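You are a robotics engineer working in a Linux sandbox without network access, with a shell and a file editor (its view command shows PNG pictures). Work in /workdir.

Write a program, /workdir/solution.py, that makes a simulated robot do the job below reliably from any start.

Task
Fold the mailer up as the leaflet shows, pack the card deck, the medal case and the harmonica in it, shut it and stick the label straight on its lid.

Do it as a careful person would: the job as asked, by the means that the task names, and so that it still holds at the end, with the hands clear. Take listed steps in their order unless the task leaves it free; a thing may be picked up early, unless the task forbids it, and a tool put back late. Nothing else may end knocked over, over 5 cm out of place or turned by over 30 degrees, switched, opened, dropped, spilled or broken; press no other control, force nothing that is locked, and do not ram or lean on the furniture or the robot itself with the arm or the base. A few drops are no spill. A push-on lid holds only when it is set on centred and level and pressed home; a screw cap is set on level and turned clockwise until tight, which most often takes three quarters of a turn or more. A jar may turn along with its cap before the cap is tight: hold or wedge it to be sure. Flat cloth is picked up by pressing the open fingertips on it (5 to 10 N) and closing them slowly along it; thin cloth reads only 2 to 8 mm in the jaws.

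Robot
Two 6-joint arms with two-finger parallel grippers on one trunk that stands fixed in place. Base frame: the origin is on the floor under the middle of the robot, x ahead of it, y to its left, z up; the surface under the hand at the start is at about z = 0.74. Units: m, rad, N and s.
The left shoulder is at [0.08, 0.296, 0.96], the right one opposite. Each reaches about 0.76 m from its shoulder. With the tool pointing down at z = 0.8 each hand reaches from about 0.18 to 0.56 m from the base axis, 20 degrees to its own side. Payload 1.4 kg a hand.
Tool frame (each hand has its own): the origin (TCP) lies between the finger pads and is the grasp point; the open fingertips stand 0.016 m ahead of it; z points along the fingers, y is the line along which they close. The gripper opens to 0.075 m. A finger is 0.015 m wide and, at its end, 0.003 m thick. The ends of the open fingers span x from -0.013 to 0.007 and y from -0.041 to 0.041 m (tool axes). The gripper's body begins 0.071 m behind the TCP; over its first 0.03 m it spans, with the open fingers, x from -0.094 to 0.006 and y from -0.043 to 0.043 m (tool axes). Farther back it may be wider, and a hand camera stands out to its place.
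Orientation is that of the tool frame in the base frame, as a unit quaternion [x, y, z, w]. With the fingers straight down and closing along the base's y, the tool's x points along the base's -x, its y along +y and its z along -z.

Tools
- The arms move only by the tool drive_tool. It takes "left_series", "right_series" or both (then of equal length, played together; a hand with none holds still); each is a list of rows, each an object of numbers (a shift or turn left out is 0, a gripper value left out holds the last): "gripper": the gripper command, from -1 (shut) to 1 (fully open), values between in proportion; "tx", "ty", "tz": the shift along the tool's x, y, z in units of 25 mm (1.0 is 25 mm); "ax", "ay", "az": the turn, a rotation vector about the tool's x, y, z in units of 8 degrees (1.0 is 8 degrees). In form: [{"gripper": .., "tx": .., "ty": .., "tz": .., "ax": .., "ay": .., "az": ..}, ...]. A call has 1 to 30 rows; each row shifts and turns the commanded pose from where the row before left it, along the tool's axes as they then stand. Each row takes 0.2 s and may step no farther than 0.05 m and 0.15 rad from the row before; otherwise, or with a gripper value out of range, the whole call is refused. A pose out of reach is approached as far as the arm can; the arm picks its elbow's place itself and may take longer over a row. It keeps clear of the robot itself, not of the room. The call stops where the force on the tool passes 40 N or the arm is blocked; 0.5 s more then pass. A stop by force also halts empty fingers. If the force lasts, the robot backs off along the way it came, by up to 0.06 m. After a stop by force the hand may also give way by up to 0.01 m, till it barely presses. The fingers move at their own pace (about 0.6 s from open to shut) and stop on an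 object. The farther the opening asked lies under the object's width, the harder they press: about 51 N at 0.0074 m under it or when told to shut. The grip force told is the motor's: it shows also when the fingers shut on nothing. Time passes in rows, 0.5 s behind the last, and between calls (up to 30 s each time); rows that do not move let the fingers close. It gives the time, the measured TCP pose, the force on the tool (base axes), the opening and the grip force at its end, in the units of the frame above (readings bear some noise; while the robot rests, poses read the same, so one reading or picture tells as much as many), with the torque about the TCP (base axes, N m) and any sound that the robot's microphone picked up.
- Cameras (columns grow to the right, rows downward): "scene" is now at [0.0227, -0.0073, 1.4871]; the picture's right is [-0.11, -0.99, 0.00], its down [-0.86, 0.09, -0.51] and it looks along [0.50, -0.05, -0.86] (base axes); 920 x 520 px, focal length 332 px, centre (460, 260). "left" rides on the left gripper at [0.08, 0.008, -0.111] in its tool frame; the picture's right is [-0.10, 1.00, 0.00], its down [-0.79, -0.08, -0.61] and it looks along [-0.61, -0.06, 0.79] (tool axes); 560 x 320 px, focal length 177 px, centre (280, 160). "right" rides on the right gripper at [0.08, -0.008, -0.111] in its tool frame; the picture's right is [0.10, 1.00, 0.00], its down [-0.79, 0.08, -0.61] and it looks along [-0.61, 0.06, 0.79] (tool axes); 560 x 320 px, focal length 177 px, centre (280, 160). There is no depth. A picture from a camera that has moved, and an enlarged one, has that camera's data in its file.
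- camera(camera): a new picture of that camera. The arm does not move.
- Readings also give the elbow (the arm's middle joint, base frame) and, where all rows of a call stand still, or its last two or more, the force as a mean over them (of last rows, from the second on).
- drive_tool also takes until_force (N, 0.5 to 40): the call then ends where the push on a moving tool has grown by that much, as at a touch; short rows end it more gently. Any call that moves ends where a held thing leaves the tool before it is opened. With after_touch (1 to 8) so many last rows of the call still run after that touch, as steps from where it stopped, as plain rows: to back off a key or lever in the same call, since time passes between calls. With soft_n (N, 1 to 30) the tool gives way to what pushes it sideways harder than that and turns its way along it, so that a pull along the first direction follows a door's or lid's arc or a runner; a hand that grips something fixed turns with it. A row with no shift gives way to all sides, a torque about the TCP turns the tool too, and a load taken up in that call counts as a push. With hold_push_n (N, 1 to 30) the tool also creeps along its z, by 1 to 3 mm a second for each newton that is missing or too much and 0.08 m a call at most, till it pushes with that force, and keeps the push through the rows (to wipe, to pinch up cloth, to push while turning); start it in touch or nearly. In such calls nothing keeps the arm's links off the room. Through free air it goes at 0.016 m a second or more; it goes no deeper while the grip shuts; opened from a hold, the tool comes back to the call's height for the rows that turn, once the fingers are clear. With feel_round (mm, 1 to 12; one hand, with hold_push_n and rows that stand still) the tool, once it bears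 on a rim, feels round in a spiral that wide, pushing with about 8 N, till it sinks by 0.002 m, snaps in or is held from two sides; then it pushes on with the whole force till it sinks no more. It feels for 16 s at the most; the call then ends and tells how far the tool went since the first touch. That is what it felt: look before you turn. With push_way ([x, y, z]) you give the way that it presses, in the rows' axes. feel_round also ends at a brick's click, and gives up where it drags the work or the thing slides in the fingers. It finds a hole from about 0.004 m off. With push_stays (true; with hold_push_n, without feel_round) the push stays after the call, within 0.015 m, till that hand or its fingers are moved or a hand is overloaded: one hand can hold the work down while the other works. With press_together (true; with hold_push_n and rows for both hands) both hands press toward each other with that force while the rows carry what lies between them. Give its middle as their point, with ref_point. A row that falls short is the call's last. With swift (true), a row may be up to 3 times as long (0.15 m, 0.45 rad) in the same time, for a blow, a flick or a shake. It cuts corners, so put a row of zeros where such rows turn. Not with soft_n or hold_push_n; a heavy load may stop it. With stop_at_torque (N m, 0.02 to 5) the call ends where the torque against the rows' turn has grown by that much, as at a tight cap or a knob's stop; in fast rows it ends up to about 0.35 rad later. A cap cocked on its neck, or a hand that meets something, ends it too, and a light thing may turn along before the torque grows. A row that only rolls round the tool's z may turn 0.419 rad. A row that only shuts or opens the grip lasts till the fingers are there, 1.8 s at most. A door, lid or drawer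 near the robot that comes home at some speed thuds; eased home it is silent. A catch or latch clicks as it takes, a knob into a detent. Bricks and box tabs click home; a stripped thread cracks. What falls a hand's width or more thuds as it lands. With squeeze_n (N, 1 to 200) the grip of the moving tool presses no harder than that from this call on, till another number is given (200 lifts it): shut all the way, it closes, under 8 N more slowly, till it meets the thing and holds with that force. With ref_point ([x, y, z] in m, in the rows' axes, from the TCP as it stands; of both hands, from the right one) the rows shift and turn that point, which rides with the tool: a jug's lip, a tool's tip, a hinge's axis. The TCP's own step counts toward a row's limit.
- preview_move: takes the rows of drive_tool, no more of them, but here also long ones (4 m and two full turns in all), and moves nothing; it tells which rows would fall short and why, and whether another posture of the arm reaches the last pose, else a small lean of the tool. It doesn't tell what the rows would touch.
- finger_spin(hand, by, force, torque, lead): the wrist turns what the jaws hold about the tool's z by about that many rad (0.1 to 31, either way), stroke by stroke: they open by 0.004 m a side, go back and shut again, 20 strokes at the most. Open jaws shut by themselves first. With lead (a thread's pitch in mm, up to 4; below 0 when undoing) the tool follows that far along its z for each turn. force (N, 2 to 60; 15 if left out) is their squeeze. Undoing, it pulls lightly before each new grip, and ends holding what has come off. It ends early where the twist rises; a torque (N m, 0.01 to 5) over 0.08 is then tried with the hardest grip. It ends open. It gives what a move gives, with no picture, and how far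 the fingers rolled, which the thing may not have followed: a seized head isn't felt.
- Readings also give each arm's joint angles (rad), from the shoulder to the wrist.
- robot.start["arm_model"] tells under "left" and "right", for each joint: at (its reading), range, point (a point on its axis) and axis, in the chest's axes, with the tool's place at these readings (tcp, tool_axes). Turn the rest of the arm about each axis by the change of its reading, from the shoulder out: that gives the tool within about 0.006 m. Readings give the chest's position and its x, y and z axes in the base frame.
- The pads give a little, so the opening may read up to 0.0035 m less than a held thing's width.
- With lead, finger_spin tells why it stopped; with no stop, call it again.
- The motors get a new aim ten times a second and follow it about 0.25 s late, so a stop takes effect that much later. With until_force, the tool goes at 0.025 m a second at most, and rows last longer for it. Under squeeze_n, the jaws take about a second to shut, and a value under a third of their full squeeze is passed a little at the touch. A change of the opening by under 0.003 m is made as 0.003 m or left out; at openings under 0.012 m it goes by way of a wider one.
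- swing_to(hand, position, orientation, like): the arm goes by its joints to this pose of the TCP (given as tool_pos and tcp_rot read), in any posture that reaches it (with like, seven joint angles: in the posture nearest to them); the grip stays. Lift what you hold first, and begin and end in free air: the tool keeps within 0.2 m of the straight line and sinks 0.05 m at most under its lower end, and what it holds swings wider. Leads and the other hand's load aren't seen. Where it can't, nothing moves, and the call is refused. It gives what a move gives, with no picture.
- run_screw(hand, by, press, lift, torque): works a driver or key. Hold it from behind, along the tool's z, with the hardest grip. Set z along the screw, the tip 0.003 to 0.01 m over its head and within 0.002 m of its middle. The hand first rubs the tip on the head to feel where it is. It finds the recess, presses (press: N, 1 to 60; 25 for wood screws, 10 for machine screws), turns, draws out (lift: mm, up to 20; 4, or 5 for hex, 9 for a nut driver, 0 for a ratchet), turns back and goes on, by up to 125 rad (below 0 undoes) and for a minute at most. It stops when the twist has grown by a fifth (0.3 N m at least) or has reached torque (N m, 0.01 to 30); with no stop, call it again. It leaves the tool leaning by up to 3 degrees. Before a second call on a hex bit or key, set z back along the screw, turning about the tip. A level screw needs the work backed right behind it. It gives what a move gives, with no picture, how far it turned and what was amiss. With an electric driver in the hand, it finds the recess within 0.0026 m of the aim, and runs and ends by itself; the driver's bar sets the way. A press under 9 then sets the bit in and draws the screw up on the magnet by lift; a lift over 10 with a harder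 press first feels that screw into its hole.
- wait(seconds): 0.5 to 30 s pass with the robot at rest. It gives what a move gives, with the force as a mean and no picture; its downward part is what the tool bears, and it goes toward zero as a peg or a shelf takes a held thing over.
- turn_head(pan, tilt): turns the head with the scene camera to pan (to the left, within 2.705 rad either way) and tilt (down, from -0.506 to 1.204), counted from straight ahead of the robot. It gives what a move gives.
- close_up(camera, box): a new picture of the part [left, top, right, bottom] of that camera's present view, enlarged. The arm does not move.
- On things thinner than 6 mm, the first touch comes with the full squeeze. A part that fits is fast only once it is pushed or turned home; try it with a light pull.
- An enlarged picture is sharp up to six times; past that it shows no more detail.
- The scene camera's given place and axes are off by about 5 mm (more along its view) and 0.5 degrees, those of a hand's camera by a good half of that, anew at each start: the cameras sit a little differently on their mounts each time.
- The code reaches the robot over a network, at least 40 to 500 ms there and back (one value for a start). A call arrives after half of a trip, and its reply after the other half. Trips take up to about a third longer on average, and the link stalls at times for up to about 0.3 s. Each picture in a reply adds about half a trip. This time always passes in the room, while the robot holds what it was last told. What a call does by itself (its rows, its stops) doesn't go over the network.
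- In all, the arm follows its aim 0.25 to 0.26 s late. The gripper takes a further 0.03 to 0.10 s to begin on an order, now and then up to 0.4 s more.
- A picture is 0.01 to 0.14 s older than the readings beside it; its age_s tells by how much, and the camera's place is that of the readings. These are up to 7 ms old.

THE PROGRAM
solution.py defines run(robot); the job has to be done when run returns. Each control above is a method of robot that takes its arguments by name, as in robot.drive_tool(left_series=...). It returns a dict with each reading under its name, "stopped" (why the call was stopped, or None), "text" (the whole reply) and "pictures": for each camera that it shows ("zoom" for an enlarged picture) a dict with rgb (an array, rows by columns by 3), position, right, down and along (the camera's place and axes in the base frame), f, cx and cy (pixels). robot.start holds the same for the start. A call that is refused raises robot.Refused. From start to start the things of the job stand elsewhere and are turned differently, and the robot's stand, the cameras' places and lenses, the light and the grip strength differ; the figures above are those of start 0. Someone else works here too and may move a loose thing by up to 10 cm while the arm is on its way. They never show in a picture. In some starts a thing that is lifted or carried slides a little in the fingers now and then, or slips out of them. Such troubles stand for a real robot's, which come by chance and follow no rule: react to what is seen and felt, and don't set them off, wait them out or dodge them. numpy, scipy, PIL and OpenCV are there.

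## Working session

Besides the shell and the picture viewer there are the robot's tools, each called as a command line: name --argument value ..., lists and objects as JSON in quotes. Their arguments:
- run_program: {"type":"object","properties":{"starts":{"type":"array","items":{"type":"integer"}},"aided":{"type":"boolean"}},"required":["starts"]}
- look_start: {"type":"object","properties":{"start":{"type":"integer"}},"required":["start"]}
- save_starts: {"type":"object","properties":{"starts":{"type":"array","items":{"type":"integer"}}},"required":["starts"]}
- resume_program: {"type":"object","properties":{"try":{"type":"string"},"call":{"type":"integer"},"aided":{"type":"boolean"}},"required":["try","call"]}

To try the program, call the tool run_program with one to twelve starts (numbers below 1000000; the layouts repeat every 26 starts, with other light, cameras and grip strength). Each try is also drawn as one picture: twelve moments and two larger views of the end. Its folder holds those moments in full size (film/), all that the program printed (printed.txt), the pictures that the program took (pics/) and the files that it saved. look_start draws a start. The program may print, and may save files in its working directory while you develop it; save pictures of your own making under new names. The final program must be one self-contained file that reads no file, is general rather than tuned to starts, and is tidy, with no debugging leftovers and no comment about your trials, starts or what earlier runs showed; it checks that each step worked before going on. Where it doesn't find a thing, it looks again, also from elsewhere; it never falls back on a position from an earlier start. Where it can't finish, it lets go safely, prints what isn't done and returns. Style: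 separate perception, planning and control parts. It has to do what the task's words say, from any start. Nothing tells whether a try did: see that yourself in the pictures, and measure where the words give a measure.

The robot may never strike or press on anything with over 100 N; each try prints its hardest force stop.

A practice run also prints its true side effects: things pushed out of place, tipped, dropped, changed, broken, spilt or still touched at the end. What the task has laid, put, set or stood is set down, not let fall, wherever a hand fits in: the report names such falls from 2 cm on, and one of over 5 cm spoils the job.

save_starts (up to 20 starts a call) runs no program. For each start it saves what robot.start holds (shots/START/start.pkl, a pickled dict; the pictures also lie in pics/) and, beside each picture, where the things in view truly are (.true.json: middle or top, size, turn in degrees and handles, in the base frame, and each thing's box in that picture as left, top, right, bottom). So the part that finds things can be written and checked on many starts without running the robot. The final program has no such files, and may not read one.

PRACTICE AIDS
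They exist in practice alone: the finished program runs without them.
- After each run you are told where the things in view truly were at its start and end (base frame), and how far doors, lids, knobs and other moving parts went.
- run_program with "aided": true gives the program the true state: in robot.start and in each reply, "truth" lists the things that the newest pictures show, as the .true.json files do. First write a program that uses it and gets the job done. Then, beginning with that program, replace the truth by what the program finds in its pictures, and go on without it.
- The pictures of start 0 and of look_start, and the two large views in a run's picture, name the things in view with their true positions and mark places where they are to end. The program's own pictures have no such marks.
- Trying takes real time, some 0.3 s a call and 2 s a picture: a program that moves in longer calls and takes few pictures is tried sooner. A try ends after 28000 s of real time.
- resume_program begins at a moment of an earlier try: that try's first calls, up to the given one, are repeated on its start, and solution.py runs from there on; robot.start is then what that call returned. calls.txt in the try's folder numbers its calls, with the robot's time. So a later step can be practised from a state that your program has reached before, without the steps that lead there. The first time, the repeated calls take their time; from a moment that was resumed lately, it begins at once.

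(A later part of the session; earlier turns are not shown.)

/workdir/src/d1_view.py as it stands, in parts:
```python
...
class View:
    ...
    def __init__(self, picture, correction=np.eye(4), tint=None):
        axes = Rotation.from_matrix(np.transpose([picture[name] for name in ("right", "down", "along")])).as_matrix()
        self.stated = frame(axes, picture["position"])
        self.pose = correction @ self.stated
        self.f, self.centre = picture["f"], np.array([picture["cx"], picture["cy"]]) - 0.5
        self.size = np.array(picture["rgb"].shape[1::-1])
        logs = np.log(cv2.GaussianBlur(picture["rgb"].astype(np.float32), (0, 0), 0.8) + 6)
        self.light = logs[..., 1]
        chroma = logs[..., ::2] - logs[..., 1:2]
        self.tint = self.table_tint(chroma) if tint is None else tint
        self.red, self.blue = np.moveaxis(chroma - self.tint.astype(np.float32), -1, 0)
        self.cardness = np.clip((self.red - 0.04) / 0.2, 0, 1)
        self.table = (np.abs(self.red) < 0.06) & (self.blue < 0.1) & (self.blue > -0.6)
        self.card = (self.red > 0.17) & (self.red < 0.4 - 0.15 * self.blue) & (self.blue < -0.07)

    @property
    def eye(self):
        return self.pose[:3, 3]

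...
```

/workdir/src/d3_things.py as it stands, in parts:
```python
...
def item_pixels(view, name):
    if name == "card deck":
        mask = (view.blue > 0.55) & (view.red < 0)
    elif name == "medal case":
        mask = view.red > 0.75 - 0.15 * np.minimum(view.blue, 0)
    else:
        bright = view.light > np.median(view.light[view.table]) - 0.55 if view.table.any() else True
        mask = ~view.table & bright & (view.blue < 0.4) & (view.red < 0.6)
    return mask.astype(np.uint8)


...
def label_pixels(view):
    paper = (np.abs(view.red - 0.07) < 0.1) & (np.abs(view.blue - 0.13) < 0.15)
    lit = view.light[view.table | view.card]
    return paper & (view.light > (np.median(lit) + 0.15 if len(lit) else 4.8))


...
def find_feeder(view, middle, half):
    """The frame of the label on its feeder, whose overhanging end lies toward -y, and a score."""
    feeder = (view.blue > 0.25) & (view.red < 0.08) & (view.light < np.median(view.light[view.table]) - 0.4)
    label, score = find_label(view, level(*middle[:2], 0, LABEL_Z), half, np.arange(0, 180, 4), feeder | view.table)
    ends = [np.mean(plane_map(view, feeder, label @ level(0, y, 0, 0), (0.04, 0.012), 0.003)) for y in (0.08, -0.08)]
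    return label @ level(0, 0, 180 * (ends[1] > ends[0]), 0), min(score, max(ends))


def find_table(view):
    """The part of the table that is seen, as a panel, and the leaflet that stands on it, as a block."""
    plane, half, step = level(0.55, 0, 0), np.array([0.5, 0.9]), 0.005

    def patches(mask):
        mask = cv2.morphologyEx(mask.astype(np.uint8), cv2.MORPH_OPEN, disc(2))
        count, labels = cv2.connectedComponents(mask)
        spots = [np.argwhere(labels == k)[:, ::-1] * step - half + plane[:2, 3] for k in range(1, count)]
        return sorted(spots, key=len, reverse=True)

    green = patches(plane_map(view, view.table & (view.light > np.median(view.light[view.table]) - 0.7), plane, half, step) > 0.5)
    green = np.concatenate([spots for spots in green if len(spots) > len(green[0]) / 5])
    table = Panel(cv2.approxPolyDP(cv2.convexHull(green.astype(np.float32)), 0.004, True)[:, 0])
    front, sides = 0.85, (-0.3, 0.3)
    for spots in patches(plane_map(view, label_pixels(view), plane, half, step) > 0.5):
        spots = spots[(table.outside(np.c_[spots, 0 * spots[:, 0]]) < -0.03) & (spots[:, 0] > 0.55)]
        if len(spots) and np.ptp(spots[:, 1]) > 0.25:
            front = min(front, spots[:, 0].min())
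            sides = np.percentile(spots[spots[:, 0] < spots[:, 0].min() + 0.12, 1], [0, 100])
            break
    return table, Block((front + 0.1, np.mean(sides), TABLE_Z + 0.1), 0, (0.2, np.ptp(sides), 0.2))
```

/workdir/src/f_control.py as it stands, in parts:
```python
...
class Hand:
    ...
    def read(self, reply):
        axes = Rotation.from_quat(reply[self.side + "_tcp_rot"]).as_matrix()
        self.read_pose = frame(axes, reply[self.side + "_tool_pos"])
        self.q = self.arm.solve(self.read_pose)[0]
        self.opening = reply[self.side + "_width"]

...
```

```bash
cd /workdir && cat src/d2_track.py src/e_plan.py src/f_control.py
```

```text
# ======================================================================
# Perception: the shape of the mailer
# ======================================================================

PANEL_CORNERS = np.array([panel.corners[np.minimum(np.arange(8), len(panel.corners) - 1)] for panel in PANELS.values()])


def lineage(name):
    return [] if name == "base" else [name] + lineage(PANELS[name].parent)


FINE_SPREAD = np.array([0.004, 0.004, 2.5] + [6] * len(CREASES))
CARRIES = np.array([[crease in lineage(name) for crease in CREASES] for name in PANELS])


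def stacked_frames(numbers):
    return np.stack(list(Mailer.of(numbers).frames().values()), -3)


def nearness(frames, eye, rays):
    """For rays from the eye, one over the multiple of the ray at which it first meets the card; else 0."""
    corners = place(frames, PANEL_CORNERS) - eye
    heights = dot(corners[..., 0, :], frames[..., :3, 2])[..., None] + 1e-9
    sides = np.cross(corners, np.roll(corners, -1, -2)) * np.sign(heights)[..., None]
    planes = np.concatenate([(frames[..., :3, 2] / heights)[..., None, :], sides], -2).swapaxes(-2, -3)
    planes = planes.reshape(*planes.shape[:-3], -1, 3).astype(np.float32)
    values = planes @ np.swapaxes(rays, -1, -2).astype(np.float32)
    values = values.reshape(*values.shape[:-2], 9, len(PANELS), -1)
    return np.where(values[..., 1:, :, :].min(-3) >= 0, values[..., 0, :, :], 0).max(-2)


class Evidence:
    """What one view says about the mailer: where edges run, and where card or table shows."""

    def __init__(self, view, middle):
        self.view = view
        millimetre = float(view.scale(middle)) / 1000
        blur = max(0.8 * millimetre, 0.8)
        known = view.known(max(2.5 * millimetre, 2.5))
        tensor = 0
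        for image, gain in ((view.light, 1.0), (view.cardness, 0.4)):
            smooth = cv2.GaussianBlur(image, (0, 0), blur) * gain * 2.5 * blur
            dx, dy = (cv2.Sobel(smooth, cv2.CV_32F, *order) / 8 for order in ((1, 0), (0, 1)))
            tensor = tensor + np.dstack([dx * dx, dx * dy, dy * dy]) * known[..., None]
        self.sharp = np.dstack([cv2.GaussianBlur(tensor, (0, 0), blur), known])
        capped = tensor / (1 + (tensor[..., :1] + tensor[..., 2:]) / 0.04)
        self.soft = np.dstack([cv2.GaussianBlur(capped, (0, 0), 3 * blur) * 2, known])
        self.cell = max(round(7 * millimetre), 4)
        step = max(round(10 * millimetre), 8)
        rows, columns = np.nonzero((view.card | view.table)[::step, ::step] & (known[::step, ::step] > 0))
        self.rays = view.rays(np.c_[columns, rows] * float(step))
        self.is_card = view.card[rows * step, columns * step]

    def rims(self, frames):
        """The rims' points, the ways across them, how much each one counts and how well its flutes show."""
        T = frames[..., RIM.panel, :3, :]
        points, along, out = ((T[..., :3] @ v[..., None])[..., 0] for v in (RIM.points, RIM.along, RIM.out))
        points, normal = points + T[..., 3], T[..., 2]
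        toward = unit(self.view.eye - points)
        face_only = (dot(out, toward) < 0) | ~RIM.cut
        points = points + normal * (face_only * np.sign(dot(normal, toward)) * CARD / 2)[..., None]
        rays = points - self.view.eye
        seen = nearness(frames, self.view.eye, rays) < 1 + 0.004 / np.linalg.norm(rays, axis=-1)
        across = np.cross(along, toward)
        weights = np.linalg.norm(across, axis=-1) * seen * np.where(RIM.cut, 1, 0.5) * RIM.plain
        return points, unit(across), weights, np.where(face_only, 0, np.clip(3 * dot(out, toward), 0, 1))

    def contrast(self, tensor, points, across):
        """The step in brightness or colour across the rims, and whether the picture tells."""
        n = unit(self.view.pixels(points + 0.001 * across) - self.view.pixels(points))
        xx, xy, yy, known = np.moveaxis(self.view.sample(tensor, points), -1, 0)
        return np.sqrt(np.maximum(xx * n[..., 0] ** 2 + 2 * xy * n[..., 0] * n[..., 1] + yy * n[..., 1] ** 2, 0)), known

    def wrong_pixels(self, frames):
        return np.sum((nearness(frames, self.view.eye, self.rays) > 0) != self.is_card, axis=-1)

    def score(self, frames, tensor):
        """How well each of a stack of shapes explains the view; a bit of an edge earns its credit only once."""
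        points, across, weights, fluted = self.rims(frames)
        step, known = self.contrast(tensor, points, across)
        merit = weights * known * (0.8 + 0.7 * fluted) * (np.tanh(step / (0.13 + 0.17 * fluted)) - 0.4)
        cells = (np.clip(self.view.pixels(points), 0, self.view.size) // self.cell).astype(int)
        credit = np.zeros((len(frames), *(self.view.size // self.cell + 1)))
        np.maximum.at(credit, (np.arange(len(frames))[:, None], cells[..., 0], cells[..., 1]), merit)
        return credit.sum((1, 2)) + np.minimum(merit, 0).sum(1) - self.wrong_pixels(frames)

    def edges(self, mailer, frames, reach):
        """Rates of the rims' places by the mailer's numbers, how far off the edges lie, and their weights."""
        points, across, weights, _ = self.rims(frames)
        keep = weights > 0.1
        points, across, weights = points[keep], across[keep], weights[keep]
        offsets = np.linspace(-reach, reach, 21)
        step, known = self.contrast(self.sharp, points[:, None] + offsets[:, None] * across[:, None], across[:, None])
        misses, heights = peaks(step, offsets)
        axes = np.array([EZ] + [T[:3, :3] @ PANELS[name].axis for name, T in zip(CREASES, frames[1:])])
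        pivots = np.array([mailer.pose[:3, 3]] + [place(T, PANELS[name].hinge) for name, T in zip(CREASES, frames[1:])])
        turns = dot(np.cross(axes, points[:, None] - pivots), across[:, None]) * np.radians(1)
        turns[:, 1:] *= CARRIES[RIM.panel[keep]]
        return np.c_[across[:, :2], turns], misses, weights * known[:, 10] * np.clip((heights - 0.04) / 0.1, 0, 1)


def settle(evidence, numbers, expected, spread):
    """Pull the mailer's rims onto the nearest edges; gives the numbers and their uncertainties."""
    for reach in (0.009, 0.007, 0.005, 0.004, 0.003, 0.003):
        found = [e.edges(Mailer.of(numbers), stacked_frames(numbers), reach) for e in evidence]
        rates, misses, weights = (np.concatenate(column) for column in zip(*found))
        change, information = robust_step(rates, misses, weights / 0.002 ** 2, reach / 3, expected - numbers, spread)
        numbers = numbers + change
    return numbers, np.sqrt(np.diag(np.linalg.inv(information)))


def fit_mailer(views, mailer, spread):
    """The shape that best explains the views, near an expected one.

    Gives the shape, the uncertainties of its numbers and the share of the card's pixels that it gets wrong."""
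    evidence = [Evidence(view, mailer.point(0, 0, 0.04)) for view in views]
    expected = mailer.numbers()
    random = np.random.default_rng(0)

    def scores(numbers, kind):
        frames = stacked_frames(numbers)
        penalty = np.sum(np.log1p(((numbers - expected) / spread) ** 2), axis=-1)
        return sum(e.score(frames, getattr(e, kind)) for e in evidence) - 1.5 * penalty

    def distinct(pool, count):
        kept = []
        for numbers in pool:
            if len(kept) < count and all(np.any(np.abs(numbers - other) > FINE_SPREAD) for other in kept):
                kept.append(numbers)
        return np.array(kept)

    loose = spread > FINE_SPREAD
    best = expected[None]
    for turn in range(6 if loose.any() else 0):
        parents = best[(len(best) * random.random(40 + 20 * loose.sum()) ** 2).astype(int)]
        fresh = expected + spread * random.normal(size=parents.shape)
        nudged = parents + spread * random.normal(size=parents.shape) * 0.6 ** turn / 2
        redraw = random.random(parents.shape) < (1.3 / loose.sum() if turn else 1)
        pool = np.r_[best, np.where(loose, np.where(redraw, fresh, nudged), parents)]
        best = distinct(pool[np.argsort(-scores(pool, "soft"))], 8)
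    fits = [settle(evidence, numbers, expected, spread) for numbers in distinct([expected, *best], 7)]
    numbers, doubt = fits[np.argmax(scores(np.array([fit[0] for fit in fits]), "sharp"))]
    wrong = sum(e.wrong_pixels(stacked_frames(numbers)) for e in evidence)
    return Mailer.of(numbers), doubt, wrong / max(1, sum(e.is_card.sum() for e in evidence))


# ======================================================================
# Planning
# ======================================================================

ARM_GAP = 0.02
FINGER_COUNT = 2 * len(FINGER_SPHERES)
BULKY = np.r_[0:FINGER_COUNT:3, FINGER_COUNT:FINGER_COUNT + len(BODY_SPHERES)]


def leaning(toward, degrees):
    """Straight down, leant by so many degrees toward a level direction."""
    return unit(toward) * np.sin(np.radians(degrees)) - EZ * np.cos(np.radians(degrees))


def aimed(along, edge):
    """Tool axes: the fingers point along `along`, their straight edge (and the camera) faces `edge`."""
    z = unit(along)
    x = unit(edge - dot(edge, z)[..., None] * z)
    return np.stack([x, np.cross(z, x), z], -1)


def fingertip(axes, toward, opening):
    """The tool point at the end of the inner face of the finger that lies toward `toward`."""
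    return TIP + EY * np.sign(axes[:, 1] @ toward) * opening / 2


class Waypoint:
    """A tool point brought to a place, with a jaw opening and a force that the tool is to exert there."""

    def __init__(self, axes, target, point=TIP, opening=None, force=(0, 0, 0)):
        self.axes, self.target, self.point = axes, np.array(target, float), np.array(point, float)
        self.opening, self.force = opening, np.array(force, float)

    @property
    def pose(self):
        return frame(self.axes, self.target - self.axes @ self.point)

    def but(self, shift=(0, 0, 0), **changes):
        values = {**vars(self), **changes}
        values["target"] = values["target"] + np.asarray(shift, float)
        return Waypoint(**values)

    def toward(self, other, share):
        turn = rotation_vector(self.axes.T @ other.axes)
        begin = place(self.pose, other.point)
        opening = other.opening
        if opening is not None and self.opening is not None and self.opening > 0:
            opening = self.opening + (opening - self.opening) * share
        return Waypoint(self.axes @ rotation(turn * share), begin + (other.target - begin) * share, other.point,
                        opening, self.force + (other.force - self.force) * share)


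class Room:
    """What the arms have to keep clear of."""

    def __init__(self, hands):
        self.hands = hands
        self.mailer = None
        self.blocks = {}

    def gaps(self, side, q, opening, mailer=None, skip=(), other=None):
        """Clearances of the fingers and of the rest of the arm, by obstacle, for stacks of joint angles."""
        centres, radii = self.hands[side].arm.spheres(q, opening)
        distances = {"table": centres[..., 2] - TABLE_Z}
        for name, block in {**self.blocks, "platform": PLATFORM, "trunk": TRUNK}.items():
            if name not in skip:
                distances[name] = block.distance(centres) - (ARM_GAP if block in (PLATFORM, TRUNK) else 0)
        mailer = mailer or self.mailer
        if mailer and "mailer" not in skip:
            distances["mailer"] = mailer.distance(centres, skip)
        if "arm" not in skip:
            partner = self.hands[OTHER[side]]
            theirs, their_radii = partner.arm.spheres(*(other or (partner.q, partner.opening)))
            squares = dot(centres, centres)[..., None] + dot(theirs, theirs) - 2 * centres @ theirs.T
            distances["arm"] = (np.sqrt(np.maximum(squares, 0)) - their_radii).min(-1) - ARM_GAP
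        return {name: ((d - radii)[..., :FINGER_COUNT].min(-1), (d - radii)[..., FINGER_COUNT:].min(-1))
                for name, d in distances.items()}

    def clearance(self, side, q, opening, **options):
        return np.min([np.minimum(*pair) for pair in self.gaps(side, q, opening, **options).values()], axis=0)

    def poke_margin(self, side, q, mailer, opening=0):
        """Clearance from things, where the very ends of the fingers may touch."""
        centres, radii = self.hands[side].arm.spheres(q, opening)
        allowance = np.zeros(len(radii))
        allowance[:FINGER_COUNT] = np.tile(np.interp(FINGER_SPHERES[:, 3], [-0.05, -0.01, 0.008], [0, 0.008, 0.03]), 2)
        distances = [centres[..., 2] - TABLE_Z, mailer.distance(centres)]
        distances += [block.distance(centres) for block in self.blocks.values()]
        return (np.min(distances, axis=0) - radii + allowance).min(-1)

    def robot_margin(self, side, q, others=None, opening=0):
        """Clearance from the robot's own body and from postures of the other arm (its present one by default)."""
        partner = self.hands[OTHER[side]]
        centres, radii = self.hands[side].arm.spheres(q, opening)
        centres, radii = centres[..., BULKY, :], radii[BULKY]
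        nearest = np.minimum(PLATFORM.distance(centres), TRUNK.distance(centres))
        for posture in partner.postures() if others is None else others:
            theirs, their_radii = (values[BULKY] for values in partner.arm.spheres(*posture))
            squares = dot(centres, centres)[..., None] + dot(theirs, theirs) - 2 * centres @ theirs.T
            nearest = np.minimum(nearest, (np.sqrt(np.maximum(squares, 0)) - their_radii).min(-1))
        return (nearest - radii).min(-1) - ARM_GAP

    def route(self, side, begin, end, opening, margin=0.02, skip=()):
        """Joint angles from begin to end between which straight lines keep clear, or None."""
        arm = self.hands[side].arm
        at_ends = self.clearance(side, np.array([begin, end]), opening, skip=skip)
        tips = place(arm.tool(np.array([begin, end])), TIP)

        def is_free(a, b):
            q = np.linspace(a, b, int(np.abs(b - a).max() / 0.04) + 2)
            away = np.linalg.norm(place(arm.tool(q), TIP)[:, None] - tips, axis=-1)
            needed = np.minimum(margin, (at_ends - 0.002 + 0.2 * away).min(-1))
            return bool(np.all(self.clearance(side, q, opening, skip=skip) >= needed))

        def escapes(q):
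            T = arm.tool(q)
            for shift in (0.06 * EZ, -0.06 * T[:3, 2], 0.12 * EZ, -0.12 * T[:3, 2], 0.06 * EZ - 0.06 * T[:3, 2]):
                angles, slack = arm.solve(frame(T[:3, :3], T[:3, 3] + shift))
                if slack > 0:
                    yield angles

        if is_free(begin, end):
            return [begin, end]
        trees = [[[q]] + [[q, via] for via in escapes(q) if is_free(q, via)] for q in (begin, end)]
        for first in trees[0]:
            for last in trees[1]:
                if is_free(first[-1], last[-1]):
                    return first + last[::-1]
        random = np.random.default_rng(0)
        for attempt in range(300):
            grown, facing = trees[attempt % 2], trees[1 - attempt % 2]
            via = grown[random.integers(len(grown))][-1] if attempt % 3 else (begin + end) / 2
            via = via + random.normal(0, 0.25, 6) * [1, 1, 1, 1, 1, 2] + [0, -0.1, 0, 0, 0, 0]
            if arm.solve(arm.tool(via))[1] < 0.05 or np.any(via < arm.limits[:, 0]) or np.any(via > arm.limits[:, 1]):
                continue
            branch, partner = (min(tree, key=lambda b: np.abs(b[-1] - via).sum()) for tree in (grown, facing))
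            if is_free(branch[-1], via):
                grown.append(branch + [via])
                if is_free(via, partner[-1]):
                    joined = grown[-1] + partner[::-1]
                    return joined[::-1] if attempt % 2 else joined
        return None


TIP_CORNERS = TIP + np.array([(x, y, 0) for x in (-0.005, 0.005) for y in (-0.003, 0.003)])
POKE_AXES = np.array([aimed(leaning(turned(EZ, way) @ EX, lean), turned(EZ, way + roll) @ EX)
                      for lean in (8, 20, 32, 44, 56, 68) for way in range(0, 360, 45 if lean < 10 else 20)
                      for roll in range(0, 360, 30)])


class Touch:
    """A spot that the shut fingertips press on, the way they press, the force and the mailer's shape meanwhile."""

    def __init__(self, spot, way, force, mailer):
        self.spot, self.way, self.force, self.mailer = spot, unit(way), np.array(force, float), mailer

    def tool_points(self, axes):
        """The part of the tips that meets the spot first."""
        weights = np.exp((self.way @ axes) @ TIP_CORNERS.T / 0.0007)
        return weights @ TIP_CORNERS / weights.sum(-1, keepdims=True)

    def waypoint(self, axes):
        return Waypoint(axes, self.spot, self.tool_points(axes), 0, self.force)


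def rate_pokes(room, side, touch, axes, others):
    """Joint angles and margins (m) for the tool axes that may serve for a touch."""
    arm = room.hands[side].arm
    axes = axes[axes[:, :, 2] @ touch.way > -0.15]
    q, slack = arm.reach(frame(axes, touch.spot - (axes @ touch.tool_points(axes)[..., None])[..., 0]))
    keep = slack > 0.08
    axes, q, slack = axes[keep], q[keep], slack[keep]
    give = touch.force @ arm.jacobian(q, TIP)[:, :3] / JOINT_STIFFNESS
    aims = q + give
    margin = np.minimum(np.minimum(slack, arm.solve(arm.tool(aims))[1]) * 0.08, (0.3 - np.abs(give).max(1)) * 0.2)
    for stage in range(3):
        keep = np.argsort(-margin)[:np.clip(np.sum(margin > 0.002), 40, None)]
        axes, q, aims, margin = axes[keep], q[keep], aims[keep], margin[keep]
        if stage == 0:
            margin = np.minimum(margin, room.poke_margin(side, q, touch.mailer))
        elif stage == 1:
            for angles in (q, aims):
                margin = np.minimum(margin, room.robot_margin(side, angles, others))
    return axes, q, margin


def plan_pokes(room, side, touches, keys=6, others=None):
    """Waypoints for a row of touches, with the tool turned so that it keeps clear; and the least margin."""
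    chosen = np.unique(np.linspace(0, len(touches) - 1, keys).round().astype(int))
    layers, costs, links = [], None, []
    for k in chosen:
        axes, q, margin = rate_pokes(room, side, touches[k], POKE_AXES, others)
        if len(q) == 0:
            return None, -np.inf
        own = np.exp(-margin / 0.007) + 0.01 * np.abs(q[:, 5]) + 0.03 * axes[:, 2, 2]
        if layers:
            total = costs[:, None] + 0.3 * np.sum((layers[-1][1][:, None] - q) ** 2, axis=-1)
            links.append(total.argmin(0))
            own = own + total.min(0)
        costs = own
        layers.append((axes, q, margin))
    picks = [costs.argmin()]
    for link in links[::-1]:
        picks.insert(0, link[picks[0]])
    key_q = np.array([layer[1][i] for layer, i in zip(layers, picks)])
    q = np.stack([np.interp(np.arange(len(touches)), chosen, column) for column in key_q.T], -1)
    axes = room.hands[side].arm.true_tool(q)[:, :3, :3]
    return [t.waypoint(a) for t, a in zip(touches, axes)], min(layer[2][i] for layer, i in zip(layers, picks))


# ======================================================================
# Control
# ======================================================================

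class Setback(Exception):
    """A step did not go as planned."""


class Hand:
    """One arm's model, what it was last told and what it last read."""

    def __init__(self, start, side):
        self.side = side
        self.arm = Arm(start, side)
        self.read(start)
        self.adopt_reading()

    def read(self, reply):
        axes = Rotation.from_quat(reply[self.side + "_tcp_rot"]).as_matrix()
        self.read_pose = frame(axes, reply[self.side + "_tool_pos"])
        self.q = self.arm.solve(self.read_pose)[0]
        self.opening = reply[self.side + "_width"]

    def adopt_reading(self):
        self.command = self.read_pose
        self.aim = self.q
        self.lead = np.zeros(6)
        self.goal = Waypoint(self.pose[:3, :3], place(self.pose, TIP), opening=self.opening)

    @property
    def pose(self):
        return self.arm.true_tool(self.q)

    def postures(self):
        """Joint angles and opening, as they are and as they are commanded."""
        return [(self.q, self.opening), (self.arm.solve(self.command)[0], self.opening)]

    def miss(self):
        """From where the goal's tool point is to where it should be."""
        return self.goal.target - place(self.pose, self.goal.point)

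    def force(self):
        """The force that the tool exerts, from how far the soft joints trail their command."""
        torques = JOINT_STIFFNESS * (self.arm.solve(self.command)[0] - self.q)
        J = self.arm.jacobian(self.q, self.goal.point)[:3]
        weights = 1 / (JOINT_STIFFNESS * JOINT_LAG)
        return np.linalg.lstsq(J.T * weights[:, None], torques * weights, rcond=None)[0]

    def motor_aims(self, waypoints):
        """Joint angles at the waypoints, and what is added to them to exert the waypoints' forces."""
        q, _ = self.arm.reach(np.array([w.pose for w in waypoints]))
        J = [self.arm.jacobian(angles, w.point)[:3] for angles, w in zip(q, waypoints)]
        return q, np.array([j.T @ w.force for j, w in zip(J, waypoints)]) / JOINT_STIFFNESS


class Controller:
    """Turns waypoints into rows for the robot."""

    def __init__(self, robot):
        self.robot = robot
        self.hands = {side: Hand(robot.start, side) for side in SIDES}
        self.settings = {}

    def take(self, reply):
        for hand in self.hands.values():
            hand.read(reply)
        return reply

    def wait(self, seconds):
        self.take(self.robot.wait(seconds=seconds))

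    def follow(self, pace=0.008, **paths):
        """Lead each named hand through its waypoints; `pace` is the longest step (m) in 0.2 s."""
        count = max(len(path) for path in paths.values())
        fine = {side: [] for side in paths}
        for i in range(count):
            legs = {}
            for side, path in paths.items():
                begin = fine[side][-1] if fine[side] else self.hands[side].goal
                legs[side] = (begin, path[min(i, len(path) - 1)])
            steps = max(self.steps_for(side, *leg, pace) for side, leg in legs.items())
            for side, (begin, end) in legs.items():
                fine[side] += [begin.toward(end, (k + 1) / steps) for k in range(steps)]
        self.play({side: (*self.hands[side].motor_aims(path), path) for side, path in fine.items()})

    def steps_for(self, side, begin, end, pace):
        hand = self.hands[side]
        q, push = hand.motor_aims([begin, end])
        first, last = hand.arm.tool(q + push)
        length = np.linalg.norm(last[:3, 3] - first[:3, 3])
        turn = np.linalg.norm(rotation_vector(first[:3, :3].T @ last[:3, :3]))
        return max(1, int(np.ceil(max(length / pace, turn / min(0.12, 10 * pace)))))

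    def play(self, plans):
        """Send joint aims (angles, additions for force, waypoints) to the robot, ahead by the joints' friction."""
        commands = {}
        for side, (q, push, path) in plans.items():
            hand = self.hands[side]
            commands[side] = []
            for angles, extra in zip(q, push):
                hand.lead = np.clip(hand.lead + 2 * (angles - hand.aim), -JOINT_LAG, JOINT_LAG)
                hand.aim = angles
                commands[side].append(hand.arm.tool(angles + extra + hand.lead))
        rows = {side: [] for side in plans}
        for i in range(len(next(iter(commands.values())))):
            steps = {side: inverse(self.hands[side].command) @ poses[i] for side, poses in commands.items()}
            parts = 1 + int(max(max(np.linalg.norm(d[:3, 3]) / 0.048, np.linalg.norm(rotation_vector(d[:3, :3])) / 0.145)
                                for d in steps.values()))
            for side, step in steps.items():
                rows[side] += self.rows_for(step, parts, plans[side][2][i].opening)
                self.hands[side].command = commands[side][i]
        for side, (_, _, path) in plans.items():
            hand = self.hands[side]
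            hand.goal = path[-1].but(opening=hand.goal.opening if path[-1].opening is None else path[-1].opening)
        for i in range(0, len(next(iter(rows.values()))), 30):
            series = {side + "_series": rows[side][i:i + 30] for side in rows}
            reply = self.take(self.robot.drive_tool(**series, **self.settings))
            self.settings = {}
            if reply["stopped"]:
                for side in rows:
                    self.hands[side].adopt_reading()
                raise Setback("a move was stopped: " + reply["stopped"])

    @staticmethod
    def rows_for(step, parts, opening):
        turn = rotation_vector(step[:3, :3]) / parts
        rows = []
        for k in range(parts):
            shift = rotation(-k * turn) @ step[:3, 3] / parts
            values = np.r_[shift / 0.025, np.degrees(turn) / 8]
            rows.append(dict(zip(("tx", "ty", "tz", "ax", "ay", "az"), map(float, values))))
            if opening is not None:
                rows[-1]["gripper"] = float(np.clip(2 * opening / WIDE_OPEN - 1, -1, 1))
        return rows

    def move(self, side, *path, pace=0.008):
        self.follow(pace, **{side: list(path)})

    def glide(self, side, joints, end):
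        """Go through free air along straight lines between joint angles, ending at the waypoint `end`."""
        q = [joints[0]]
        for a, b in zip(joints[:-1], joints[1:]):
            steps = int(np.ceil(np.abs((b - a) / [0.08, 0.08, 0.1, 0.14, 0.14, 0.14]).max() + 1e-9))
            q += list(np.linspace(a, b, steps + 1)[1:])
        q = np.array(q[1:])
        self.play({side: (q, 0 * q, [end] * len(q))})

    def grip(self, side, force):
        """Shut the jaws on a thing, pressing no harder than `force` (N)."""
        self.settings = {"squeeze_n": force}
        self.move(side, *[self.hands[side].goal.but(opening=0)] * 6)
```

```bash
cd /workdir && cat dev/pc2.py dev/u.py dev/lib.py dev/mk; cat dev/h.py
```

```text
from lib import *; g=load('e'); globals().update(g)
ims=[]
for S in (2,3,6,7,9,13,14,18,20,22,23,25):
    st=u.start(S);T=u.truth(S);v=View(st['pictures']['scene']);t=T['label'];L=level(*t['centre'][:2],t['yaw'],LABEL_Z);lt=np.median(v.light[v.table])
    f=lambda y,h:[float(np.round(np.median(plane_map(v,x,L@level(0,y,0,0),h,.002)),2)) for x in (v.red,v.blue,v.light-lt)]
    print(S,'label',f(.03,(.03,.01)),'feeder',f(.075,(.04,.012)),'tablefrac %.2f'%v.table.mean(),'lt %.2f'%lt,'true table %.2f'%np.median(plane_map(v,v.light,level(.4,0,0),(.1,.5),.004)[plane_map(v,v.table,level(.4,0,0),(.1,.5),.004)>.9]))
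    im=st['pictures']['scene']['rgb'].copy();im[v.table]=(0,255,0);im[label_pixels(v)]=(255,0,255);ims.append(cv2.resize(im,(460,260),interpolation=cv2.INTER_AREA))
u.save('/workdir/dev/t.png',np.vstack([np.hstack(ims[i:i+3]) for i in (0,3)]))
import json,pickle,numpy as np,cv2
def loadpic(path):
    path=path.rsplit('.',1)[0] if path.endswith(('.png','.json')) else path
    d=json.load(open(path+'.json'))
    d={k:(np.array(v,float) if isinstance(v,list) else v) for k,v in d.items()}
    d['rgb']=cv2.imread(path+'.png')[:,:,::-1].copy()
    return d
def proj(p,P):
    P=np.asarray(P,float)-p['position']
    z=P@p['along']
    return np.stack([p['cx']+p['f']*(P@p['right'])/z,p['cy']+p['f']*(P@p['down'])/z],-1)
def back(p,uv,z):
    uv=np.asarray(uv,float)
    d=p['along']+((uv[...,0]-p['cx'])/p['f'])[...,None]*p['right']+((uv[...,1]-p['cy'])/p['f'])[...,None]*p['down']
    t=(z-p['position'][2])/d[...,2]
    return p['position']+t[...,None]*d
def rectify(p,c,yaw,xr,yr,res,z):
    xs=np.arange(xr[0],xr[1],res);ys=np.arange(yr[1],yr[0],-res)
    X,Y=np.meshgrid(xs,ys);a=np.radians(yaw)
    P=np.stack([c[0]+X*np.cos(a)-Y*np.sin(a),c[1]+X*np.sin(a)+Y*np.cos(a),np.full_like(X,z)],-1)
    uv=proj(p,P).astype(np.float32)-0.5
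    return cv2.remap(p['rgb'],uv[...,0],uv[...,1],cv2.INTER_CUBIC)
def truth(s):
    T={}
    for c in ['scene','left','right']:
        for t in json.load(open(f'/workdir/shots/{s}/pics/000_{c}.true.json'))['things']: T.setdefault(t['name'],t)
    return T
def start(s): return pickle.load(open(f'/workdir/shots/{s}/start.pkl','rb'))
def save(n,im): cv2.imwrite(n,im[:,:,::-1])
import sys,glob,time,pickle,json; sys.path.insert(0,'/workdir/dev'); import u
def load(upto='z'):
    g={}; exec(compile(''.join(open(f).read() for f in sorted(glob.glob('/workdir/src/*.py')) if f.split('/')[-1]<upto),'SRC','exec'),g); return g
def short(n): return ''.join(w[0] for w in n.split()).upper() if n != 'lid' else 'LID'
def overlay(g,view,m,im,col=(0,255,255)):
    import cv2,numpy as np
    e=g['Evidence'].__new__(g['Evidence']);e.view=view;p,a,w,_=e.rims(g['stacked_frames'](m.numbers()))
    for x in view.pixels(p[w>.1]):
        if abs(x).max()<3000: cv2.circle(im,(int(x[0]*16),int(x[1]*16)),28,col,-1,cv2.LINE_AA,4)
    return im
#!/usr/bin/env python3
# usage: dev/mk exp [start] [run:checkpoint] -> solution.py, then a dry run
import sys,glob,base64,os,pickle
os.chdir('/workdir');sys.path.insert(0,'dev');import u
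a=sys.argv[1:];S=a[1] if len(a)>1 else '12'
src=''.join(open(f).read() for f in sorted(glob.glob('src/*.py'))+['dev/cal12n.py','dev/h.py'])
if len(a)>2:
    r,c=a[2].split(':');f=glob.glob('runs/%03d_*/cp_%s.pkl'%(int(r),c))[0];b=open(f,'rb').read()
    src+='\nSTATE=%r\nARM_MODEL=%r\n'%(base64.b64encode(b).decode(),u.start(abs(int(S))%26)['arm_model']);print('resume',os.path.dirname(f),'call',pickle.loads(b)['n'])
for e in a[0].split('+'): src+='\n'+open(f'exp/{e}.py').read()
open('solution.py','w').write(src);os.system('python3 dev/fake.py '+S)


# ---------------------------------------------------------------- dev harness
import pickle, base64, time, os
np.set_printoptions(suppress=True, linewidth=200)
LOG = open('log.txt', 'w')
def log(*a):
    print(*a, file=LOG, flush=True)
def mm(v): return np.round(np.asarray(v) * 1e3, 1) if np.ndim(v) else round(float(v) * 1e3, 1)
def short(n): return ''.join(w[0] for w in n.split()).upper() if n != 'lid' else 'LID'

class Spy:
    """Wraps the robot: counts calls, collects the truth."""
    def __init__(s, robot, n0=0):
        s._r = robot; s.start = robot.start; s.Refused = robot.Refused; s.n = n0; s.T = {}; s.fresh = {}; s.last = robot.start; s.seen = set()
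        s.note(robot.start)
    def note(s, r):
        t = r.get('truth') or []
        if isinstance(t, dict): t = t.get('things', [])
        if t: s.fresh = {x['name']: x for x in t}; s.T.update(s.fresh)
        for l in r.get('text', '').split('\n'):
            if l.strip() and not l.startswith(('time', 'left_', 'right_', 'chest', 'head pan', 'left joints allow', 'right joints allow', 'taken')) and 'of its own' not in l and l[:40] not in s.seen:
                log('   TEXT', s.n, l[:300])
                if 'pic' in l: s.seen.add(l[:40])
        if r.get('stopped'): log('   STOP', s.n, r['stopped'])
    def __getattr__(s, name):
        f = getattr(s._r, name)
        def call(**k):
            r = f(**k); s.n += 1; s.note(r)
            if 'left_tool_pos' in r: s.last = r
            return r
        return call
    def known(s): return set(s.fresh) | {'mailer ' + n for n in s.fitted}
    def mailer(s, old=None):
        m = s.T['mailer']; a = dict(old.angles) if old else dict.fromkeys(CREASES, 0.0)
        for n in CREASES:
            if 'mailer ' + n in s.fresh: a[n] = s.fresh['mailer ' + n]['now']
        yaw = m['yaw']
        M = Mailer(m['centre'][0], m['centre'][1], yaw, a)
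        seen = [n for n in CREASES if 'mailer ' + n in s.fresh]; free = set()
        for n in seen:
            p = PANELS[n].parent
            while p != 'base':
                if p not in seen: free.add(p)
                p = PANELS[p].parent
        free = sorted(free); s.fitted = set(free)
        if free:
            def res(v):
                F = M.folded(dict(zip(free, v))).frames()
                return np.r_[np.concatenate([place(F[n], centroid(n)) - s.fresh['mailer ' + n]['centre'] for n in seen]), 1e-5 * (v - [a[n] for n in free])]
            M = M.folded({n: round(float(v), 1) for n, v in zip(free, least_squares(res, [a[n] + 1. for n in free]).x)})
        return M
def centroid(n):
    M = cv2.moments((PANELS[n].corners[:, :2] * 1e3).astype(np.float32)); return np.array([M['m10'], M['m01'], 0]) / M['m00'] / 1e3

def project(p, P):
    P = np.asarray(P, float) - p['position']; z = P @ np.array(p['along'])
    return np.stack([p['cx'] + p['f'] * (P @ np.array(p['right'])) / z, p['cy'] + p['f'] * (P @ np.array(p['down'])) / z], -1)

class Lab:
    def __init__(s, robot, cal=None):
        if 'arm_model' not in robot.start: robot.start['arm_model'] = ARM_MODEL
        s.robot = Spy(robot); s.c = Controller(s.robot); s.hands = s.c.hands; s.room = Room(s.hands)
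        s.scene = robot.start['pictures'].get('scene')
        for h in SIDES:
            if cal: s.hands[h].arm.errors = np.array(cal[h]); s.hands[h].adopt_reading()
        if 'STATE' in globals():
            st = pickle.loads(base64.b64decode(STATE)); s.robot.n = st['n']; s.scene = st['scene']; s.room.mailer = Mailer(*st['m']); s.robot.T = st['T']
            for h in SIDES:
                d = st[h]; d['goal'] = Waypoint(**d['goal']); vars(s.hands[h]).update(d)
        else: s.room.mailer = s.robot.mailer()
        s.blocks()
    def blocks(s):
        T = s.robot.T
        if 'label' in T and 'feeder' not in s.room.blocks:
            a = np.radians(T['label']['yaw']); s.room.blocks['feeder'] = Block(np.array([*T['label']['centre'][:2], .7775]) + .02 * np.array([-np.sin(a), np.cos(a), 0]), T['label']['yaw'], (.12, .155, .075))
        for n in ('card deck', 'medal case', 'harmonica'):
            if n in T: s.room.blocks[n] = Block(T[n]['centre'], T[n]['yaw'], T[n]['size'])
    def save(s, name):
        st = {'n': s.robot.n, 'scene': {k: v for k, v in s.scene.items() if k != 'rgb'}, 'm': (s.m.x, s.m.y, s.m.yaw, s.m.angles), 'T': s.robot.T}
        for h in SIDES:
            H = s.hands[h]; st[h] = dict(command=H.command, aim=H.aim, lead=H.lead, goal=vars(H.goal))
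        pickle.dump(st, open(f'cp_{name}.pkl', 'wb')); log('CHECKPOINT', name, s.robot.n)
    @property
    def m(s): return s.room.mailer
    def look(s, tag='', half=0.3, at=(0, .05, .03), cams=(), need=()):
        uv = project(s.scene, s.m.point(*at)); r = half * s.scene['f'] / .85
        box = [max(0, int(uv[0] - r)), max(0, int(uv[1] - r * .57)), min(920, int(uv[0] + r)), min(520, int(uv[1] + r * .57))]
        s.robot.close_up(camera='scene', box=box); s.room.mailer = s.robot.mailer(s.m); seen = s.robot.known()
        for c in cams:
            s.robot.camera(camera=c); s.room.mailer = s.robot.mailer(s.m); seen |= s.robot.known()
        for n in need:
            if 'mailer ' + n not in seen:
                uv = project(s.scene, place(s.m.folded({n: need[n]}).frames()[n], PANELS[n].corners.mean(0)))
                s.robot.close_up(camera='scene', box=[int(uv[0] - 25), int(uv[1] - 14), int(uv[0] + 25), int(uv[1] + 14)])
                s.room.mailer = s.robot.mailer(s.m.folded({n: need[n]})); seen |= s.robot.known()
        m = s.m; s.blocks()
        log('  LOOK', s.robot.n, tag, m.x, m.y, m.yaw, 'tilt', s.robot.T['mailer'].get('tilt'), {short(n) + ('' if 'mailer ' + n in seen else '?'): a for n, a in m.angles.items() if abs(a) > 1})
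    def st(s, side, tag=''):
        h = s.hands[side]; I = inverse(s.m.pose)
        log(f"{s.robot.n:3d} {tag:10s} {side[0]} at={mm(place(I, place(h.pose, h.goal.point)))} miss={mm(I[:3, :3] @ h.miss())} F={np.round(I[:3, :3] @ h.force(), 1)} Fr={np.round(-I[:3, :3] @ s.robot.last[side + '_contact_force'], 1)} w={h.opening * 1e3:.1f}")
    def travel(s, side, w, margin=0.02, skip=()):
        h = s.hands[side]; q, slack = h.arm.reach(w.pose)
        if slack < 0: log('UNREACH', side, slack, np.round(q, 2))
        opening = max(h.opening, w.opening or 0)
        path = s.room.route(side, h.aim, q, opening, margin, skip)
        if path is None:
            log('NOROUTE', side, {k: mm(v) for k, v in s.room.gaps(side, q, opening).items()}); path = [h.aim, q]
        s.c.glide(side, path, w)
    def check(s, side, *path, tag='', mailer=None):
        h = s.hands[side]; q, slack = h.arm.reach(np.array([w.pose for w in path]))
        g = s.room.gaps(side, q, path[-1].opening or 0, mailer=mailer)
        log('   check', tag, side, 'slack %.2f' % slack.min(), {k: (int(a.min() * 1e3), int(b.min() * 1e3)) for k, (a, b) in g.items() if min(a.min(), b.min()) < .03})
    def check2(s, side, path, states, tag='', skip=()):
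        h = s.hands[side]; worst = {}; slack = 9
        for k in np.unique(np.linspace(0, len(path) - 1, 10).astype(int)):
            q, sl = h.arm.reach(path[k].pose); slack = min(slack, sl)
            for n, v in s.room.gaps(side, q, path[k].opening or 0, mailer=states[k], skip=['arm', *skip]).items():
                for j in (0, 1):
                    if v[j] < worst.get((n, j), (.02,))[0]: worst[n, j] = (v[j], k)
        log('   check2', tag, side, len(path), 'slack %.2f' % slack, {n + '.' + 'fb'[j]: (int(v * 1e3), int(k)) for (n, j), (v, k) in worst.items()})
    def radial(s, side, p, lean=15, roll=0):
        out = unit((p - s.hands[side].arm.base) * [1, 1, 0]); z = leaning(out, lean)
        return aimed(z, turned(EZ, roll) @ -out)
```

```bash
cd /workdir && cat dev/pc1.py; python3 - <<'E'
import re
p='/workdir/src/d3_things.py'
s=open(p).read()
s=s.replace('''    paper = (np.abs(view.red - 0.07) < 0.1) & (np.abs(view.blue - 0.13) < 0.15)
    lit = view.light[view.table | view.card]
    return paper & (view.light > (np.median(lit) + 0.15 if len(lit) else 4.8))''','''    paper = (np.abs(view.red - 0.07) < 0.1) & (np.abs(view.blue - 0.18) < 0.14) & ~view.table
    return paper & (view.light > view.ground_light + 0.3)''')
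s=s.replace('''(view.blue > 0.25) & (view.red < 0.08) & (view.light < np.median(view.light[view.table]) - 0.4)''','''(view.blue > 0.11) & (view.red < 0.13) & (view.light < view.ground_light - 0.3)''')
s=s.replace('''        bright = view.light > np.median(view.light[view.table]) - 0.55 if view.table.any() else True
        mask = ~view.table & bright & (view.blue < 0.4) & (view.red < 0.6)''','''        mask = ~view.table & (view.light > view.ground_light - 0.55) & (view.blue < 0.4) & (view.red < 0.6)''')
s=s.replace("np.median(view.light[view.table]) - 0.7","view.ground_light - 0.7")
open(p,'w').write(s)
p='/workdir/src/d1_view.py'
s=open(p).read()
s=s.replace('''(self.blue < -0.07)

''','''(self.blue < -0.07)
        ground = self.light[(self.table & (self.blue < 0.05)) | self.card]
        self.ground_light = np.median(ground if len(ground) else self.light)

''',1)
open(p,'w').write(s)
E
cd dev && python3 pc2.py
```

```text
from lib import *; g=load('e'); globals().update(g)
for S in range(26):
    st=u.start(S);T=u.truth(S);v=View(st['pictures']['scene']);t0=time.time();m,sc=find_blank(v);m,d,w=fit_mailer([v],m,np.r_[.01,.01,2.4,[.3]*16]);t=T['mailer']
    row='%2d blank %.2f %+3.0f %+3.0f %+4.1f wr%.2f'%(S,sc,(m.x-t['centre'][0])*1e3,(m.y-t['centre'][1])*1e3,wrap(m.yaw-t['yaw']),w)
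    L,sc=find_feeder(v,(.48,0),(.3,.7));t=T['label'];row+=' | L %.2f %+4.0f %+4.0f %+4.0f'%(sc,*(L[:2,3]-t['centre'][:2])*1e3,wrap(np.degrees(np.arctan2(L[1,0],L[0,0]))-t['yaw']))
    hid=hidden_by(v,m,[feeder_under(L)] if sc>.5 else [])
    for n in ITEMS:
        b,sc=find_item(v,n,(.47,0),(.33,.68),hid);t=T[n];row+=' | %s %.2f %+4.0f %+4.0f %+3.0f'%(n[0],sc,*(b.centre[:2]-t['centre'][:2])*1e3,wrap(b.yaw-t['yaw'],180))
    tb,lf=find_table(v);print(row,'| e%.2f y%.2f..%.2f lf %.2f %.2f %.2f t%.1f'%(tb.corners[:,0].min(),tb.corners[:,1].min(),tb.corners[:,1].max(),lf.centre[0]-.1,lf.centre[1],lf.size[1],time.time()-t0))
2 label [0.029999999329447746, 0.23999999463558197, 0.7099999785423279] feeder [0.05000000074505806, 0.25, -0.7599999904632568] tablefrac 0.10 lt 4.77 true table 4.73
3 label [0.10000000149011612, 0.20999999344348907, 0.800000011920929] feeder [0.05000000074505806, 0.25, -0.7300000190734863] tablefrac 0.08 lt 4.63 true table 4.63
6 label [0.09000000357627869, 0.15000000596046448, 0.6399999856948853] feeder [-0.0, 0.23000000417232513, -0.6100000143051147] tablefrac 0.15 lt 4.74 true table 4.78
7 label [0.09000000357627869, 0.17000000178813934, 0.7900000214576721] feeder [0.029999999329447746, 0.23000000417232513, -0.6399999856948853] tablefrac 0.17 lt 4.60 true table 4.69
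9 label [0.10000000149011612, 0.11999999731779099, 0.49000000953674316] feeder [-0.0, 0.20999999344348907, -0.9800000190734863] tablefrac 0.21 lt 4.92 true table 4.90
13 label [0.09000000357627869, 0.17000000178813934, 0.6499999761581421] feeder [0.03999999910593033, 0.17000000178813934, -0.7200000286102295] tablefrac 0.15 lt 4.75 true table 4.77
14 label [0.10000000149011612, 0.11999999731779099, 0.6499999761581421] feeder [0.07999999821186066, 0.17000000178813934, -0.09000000357627869] tablefrac 0.09 lt 4.86 true table 4.81
18 label [0.10000000149011612, 0.15000000596046448, 0.5799999833106995] feeder [0.009999999776482582, 0.23000000417232513, -0.5600000023841858] tablefrac 0.12 lt 4.92 true table 4.88
20 label [0.10000000149011612, 0.20000000298023224, 0.7200000286102295] feeder [0.009999999776482582, 0.23999999463558197, -0.7699999809265137] tablefrac 0.15 lt 4.66 true table 4.64
22 label [0.10999999940395355, 0.1599999964237213, 0.7699999809265137] feeder [-0.019999999552965164, 0.3100000023841858, -0.7699999809265137] tablefrac 0.14 lt 4.63 true table 4.57
23 label [0.09000000357627869, 0.14000000059604645, 0.5699999928474426] feeder [0.07000000029802322, 0.17000000178813934, -0.8500000238418579] tablefrac 0.17 lt 4.83 true table 4.82
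25 label [0.07000000029802322, 0.14000000059604645, 0.5099999904632568] feeder [0.03999999910593033, 0.20000000298023224, -0.6399999856948853] tablefrac 0.11 lt 5.00 true table 5.01
```

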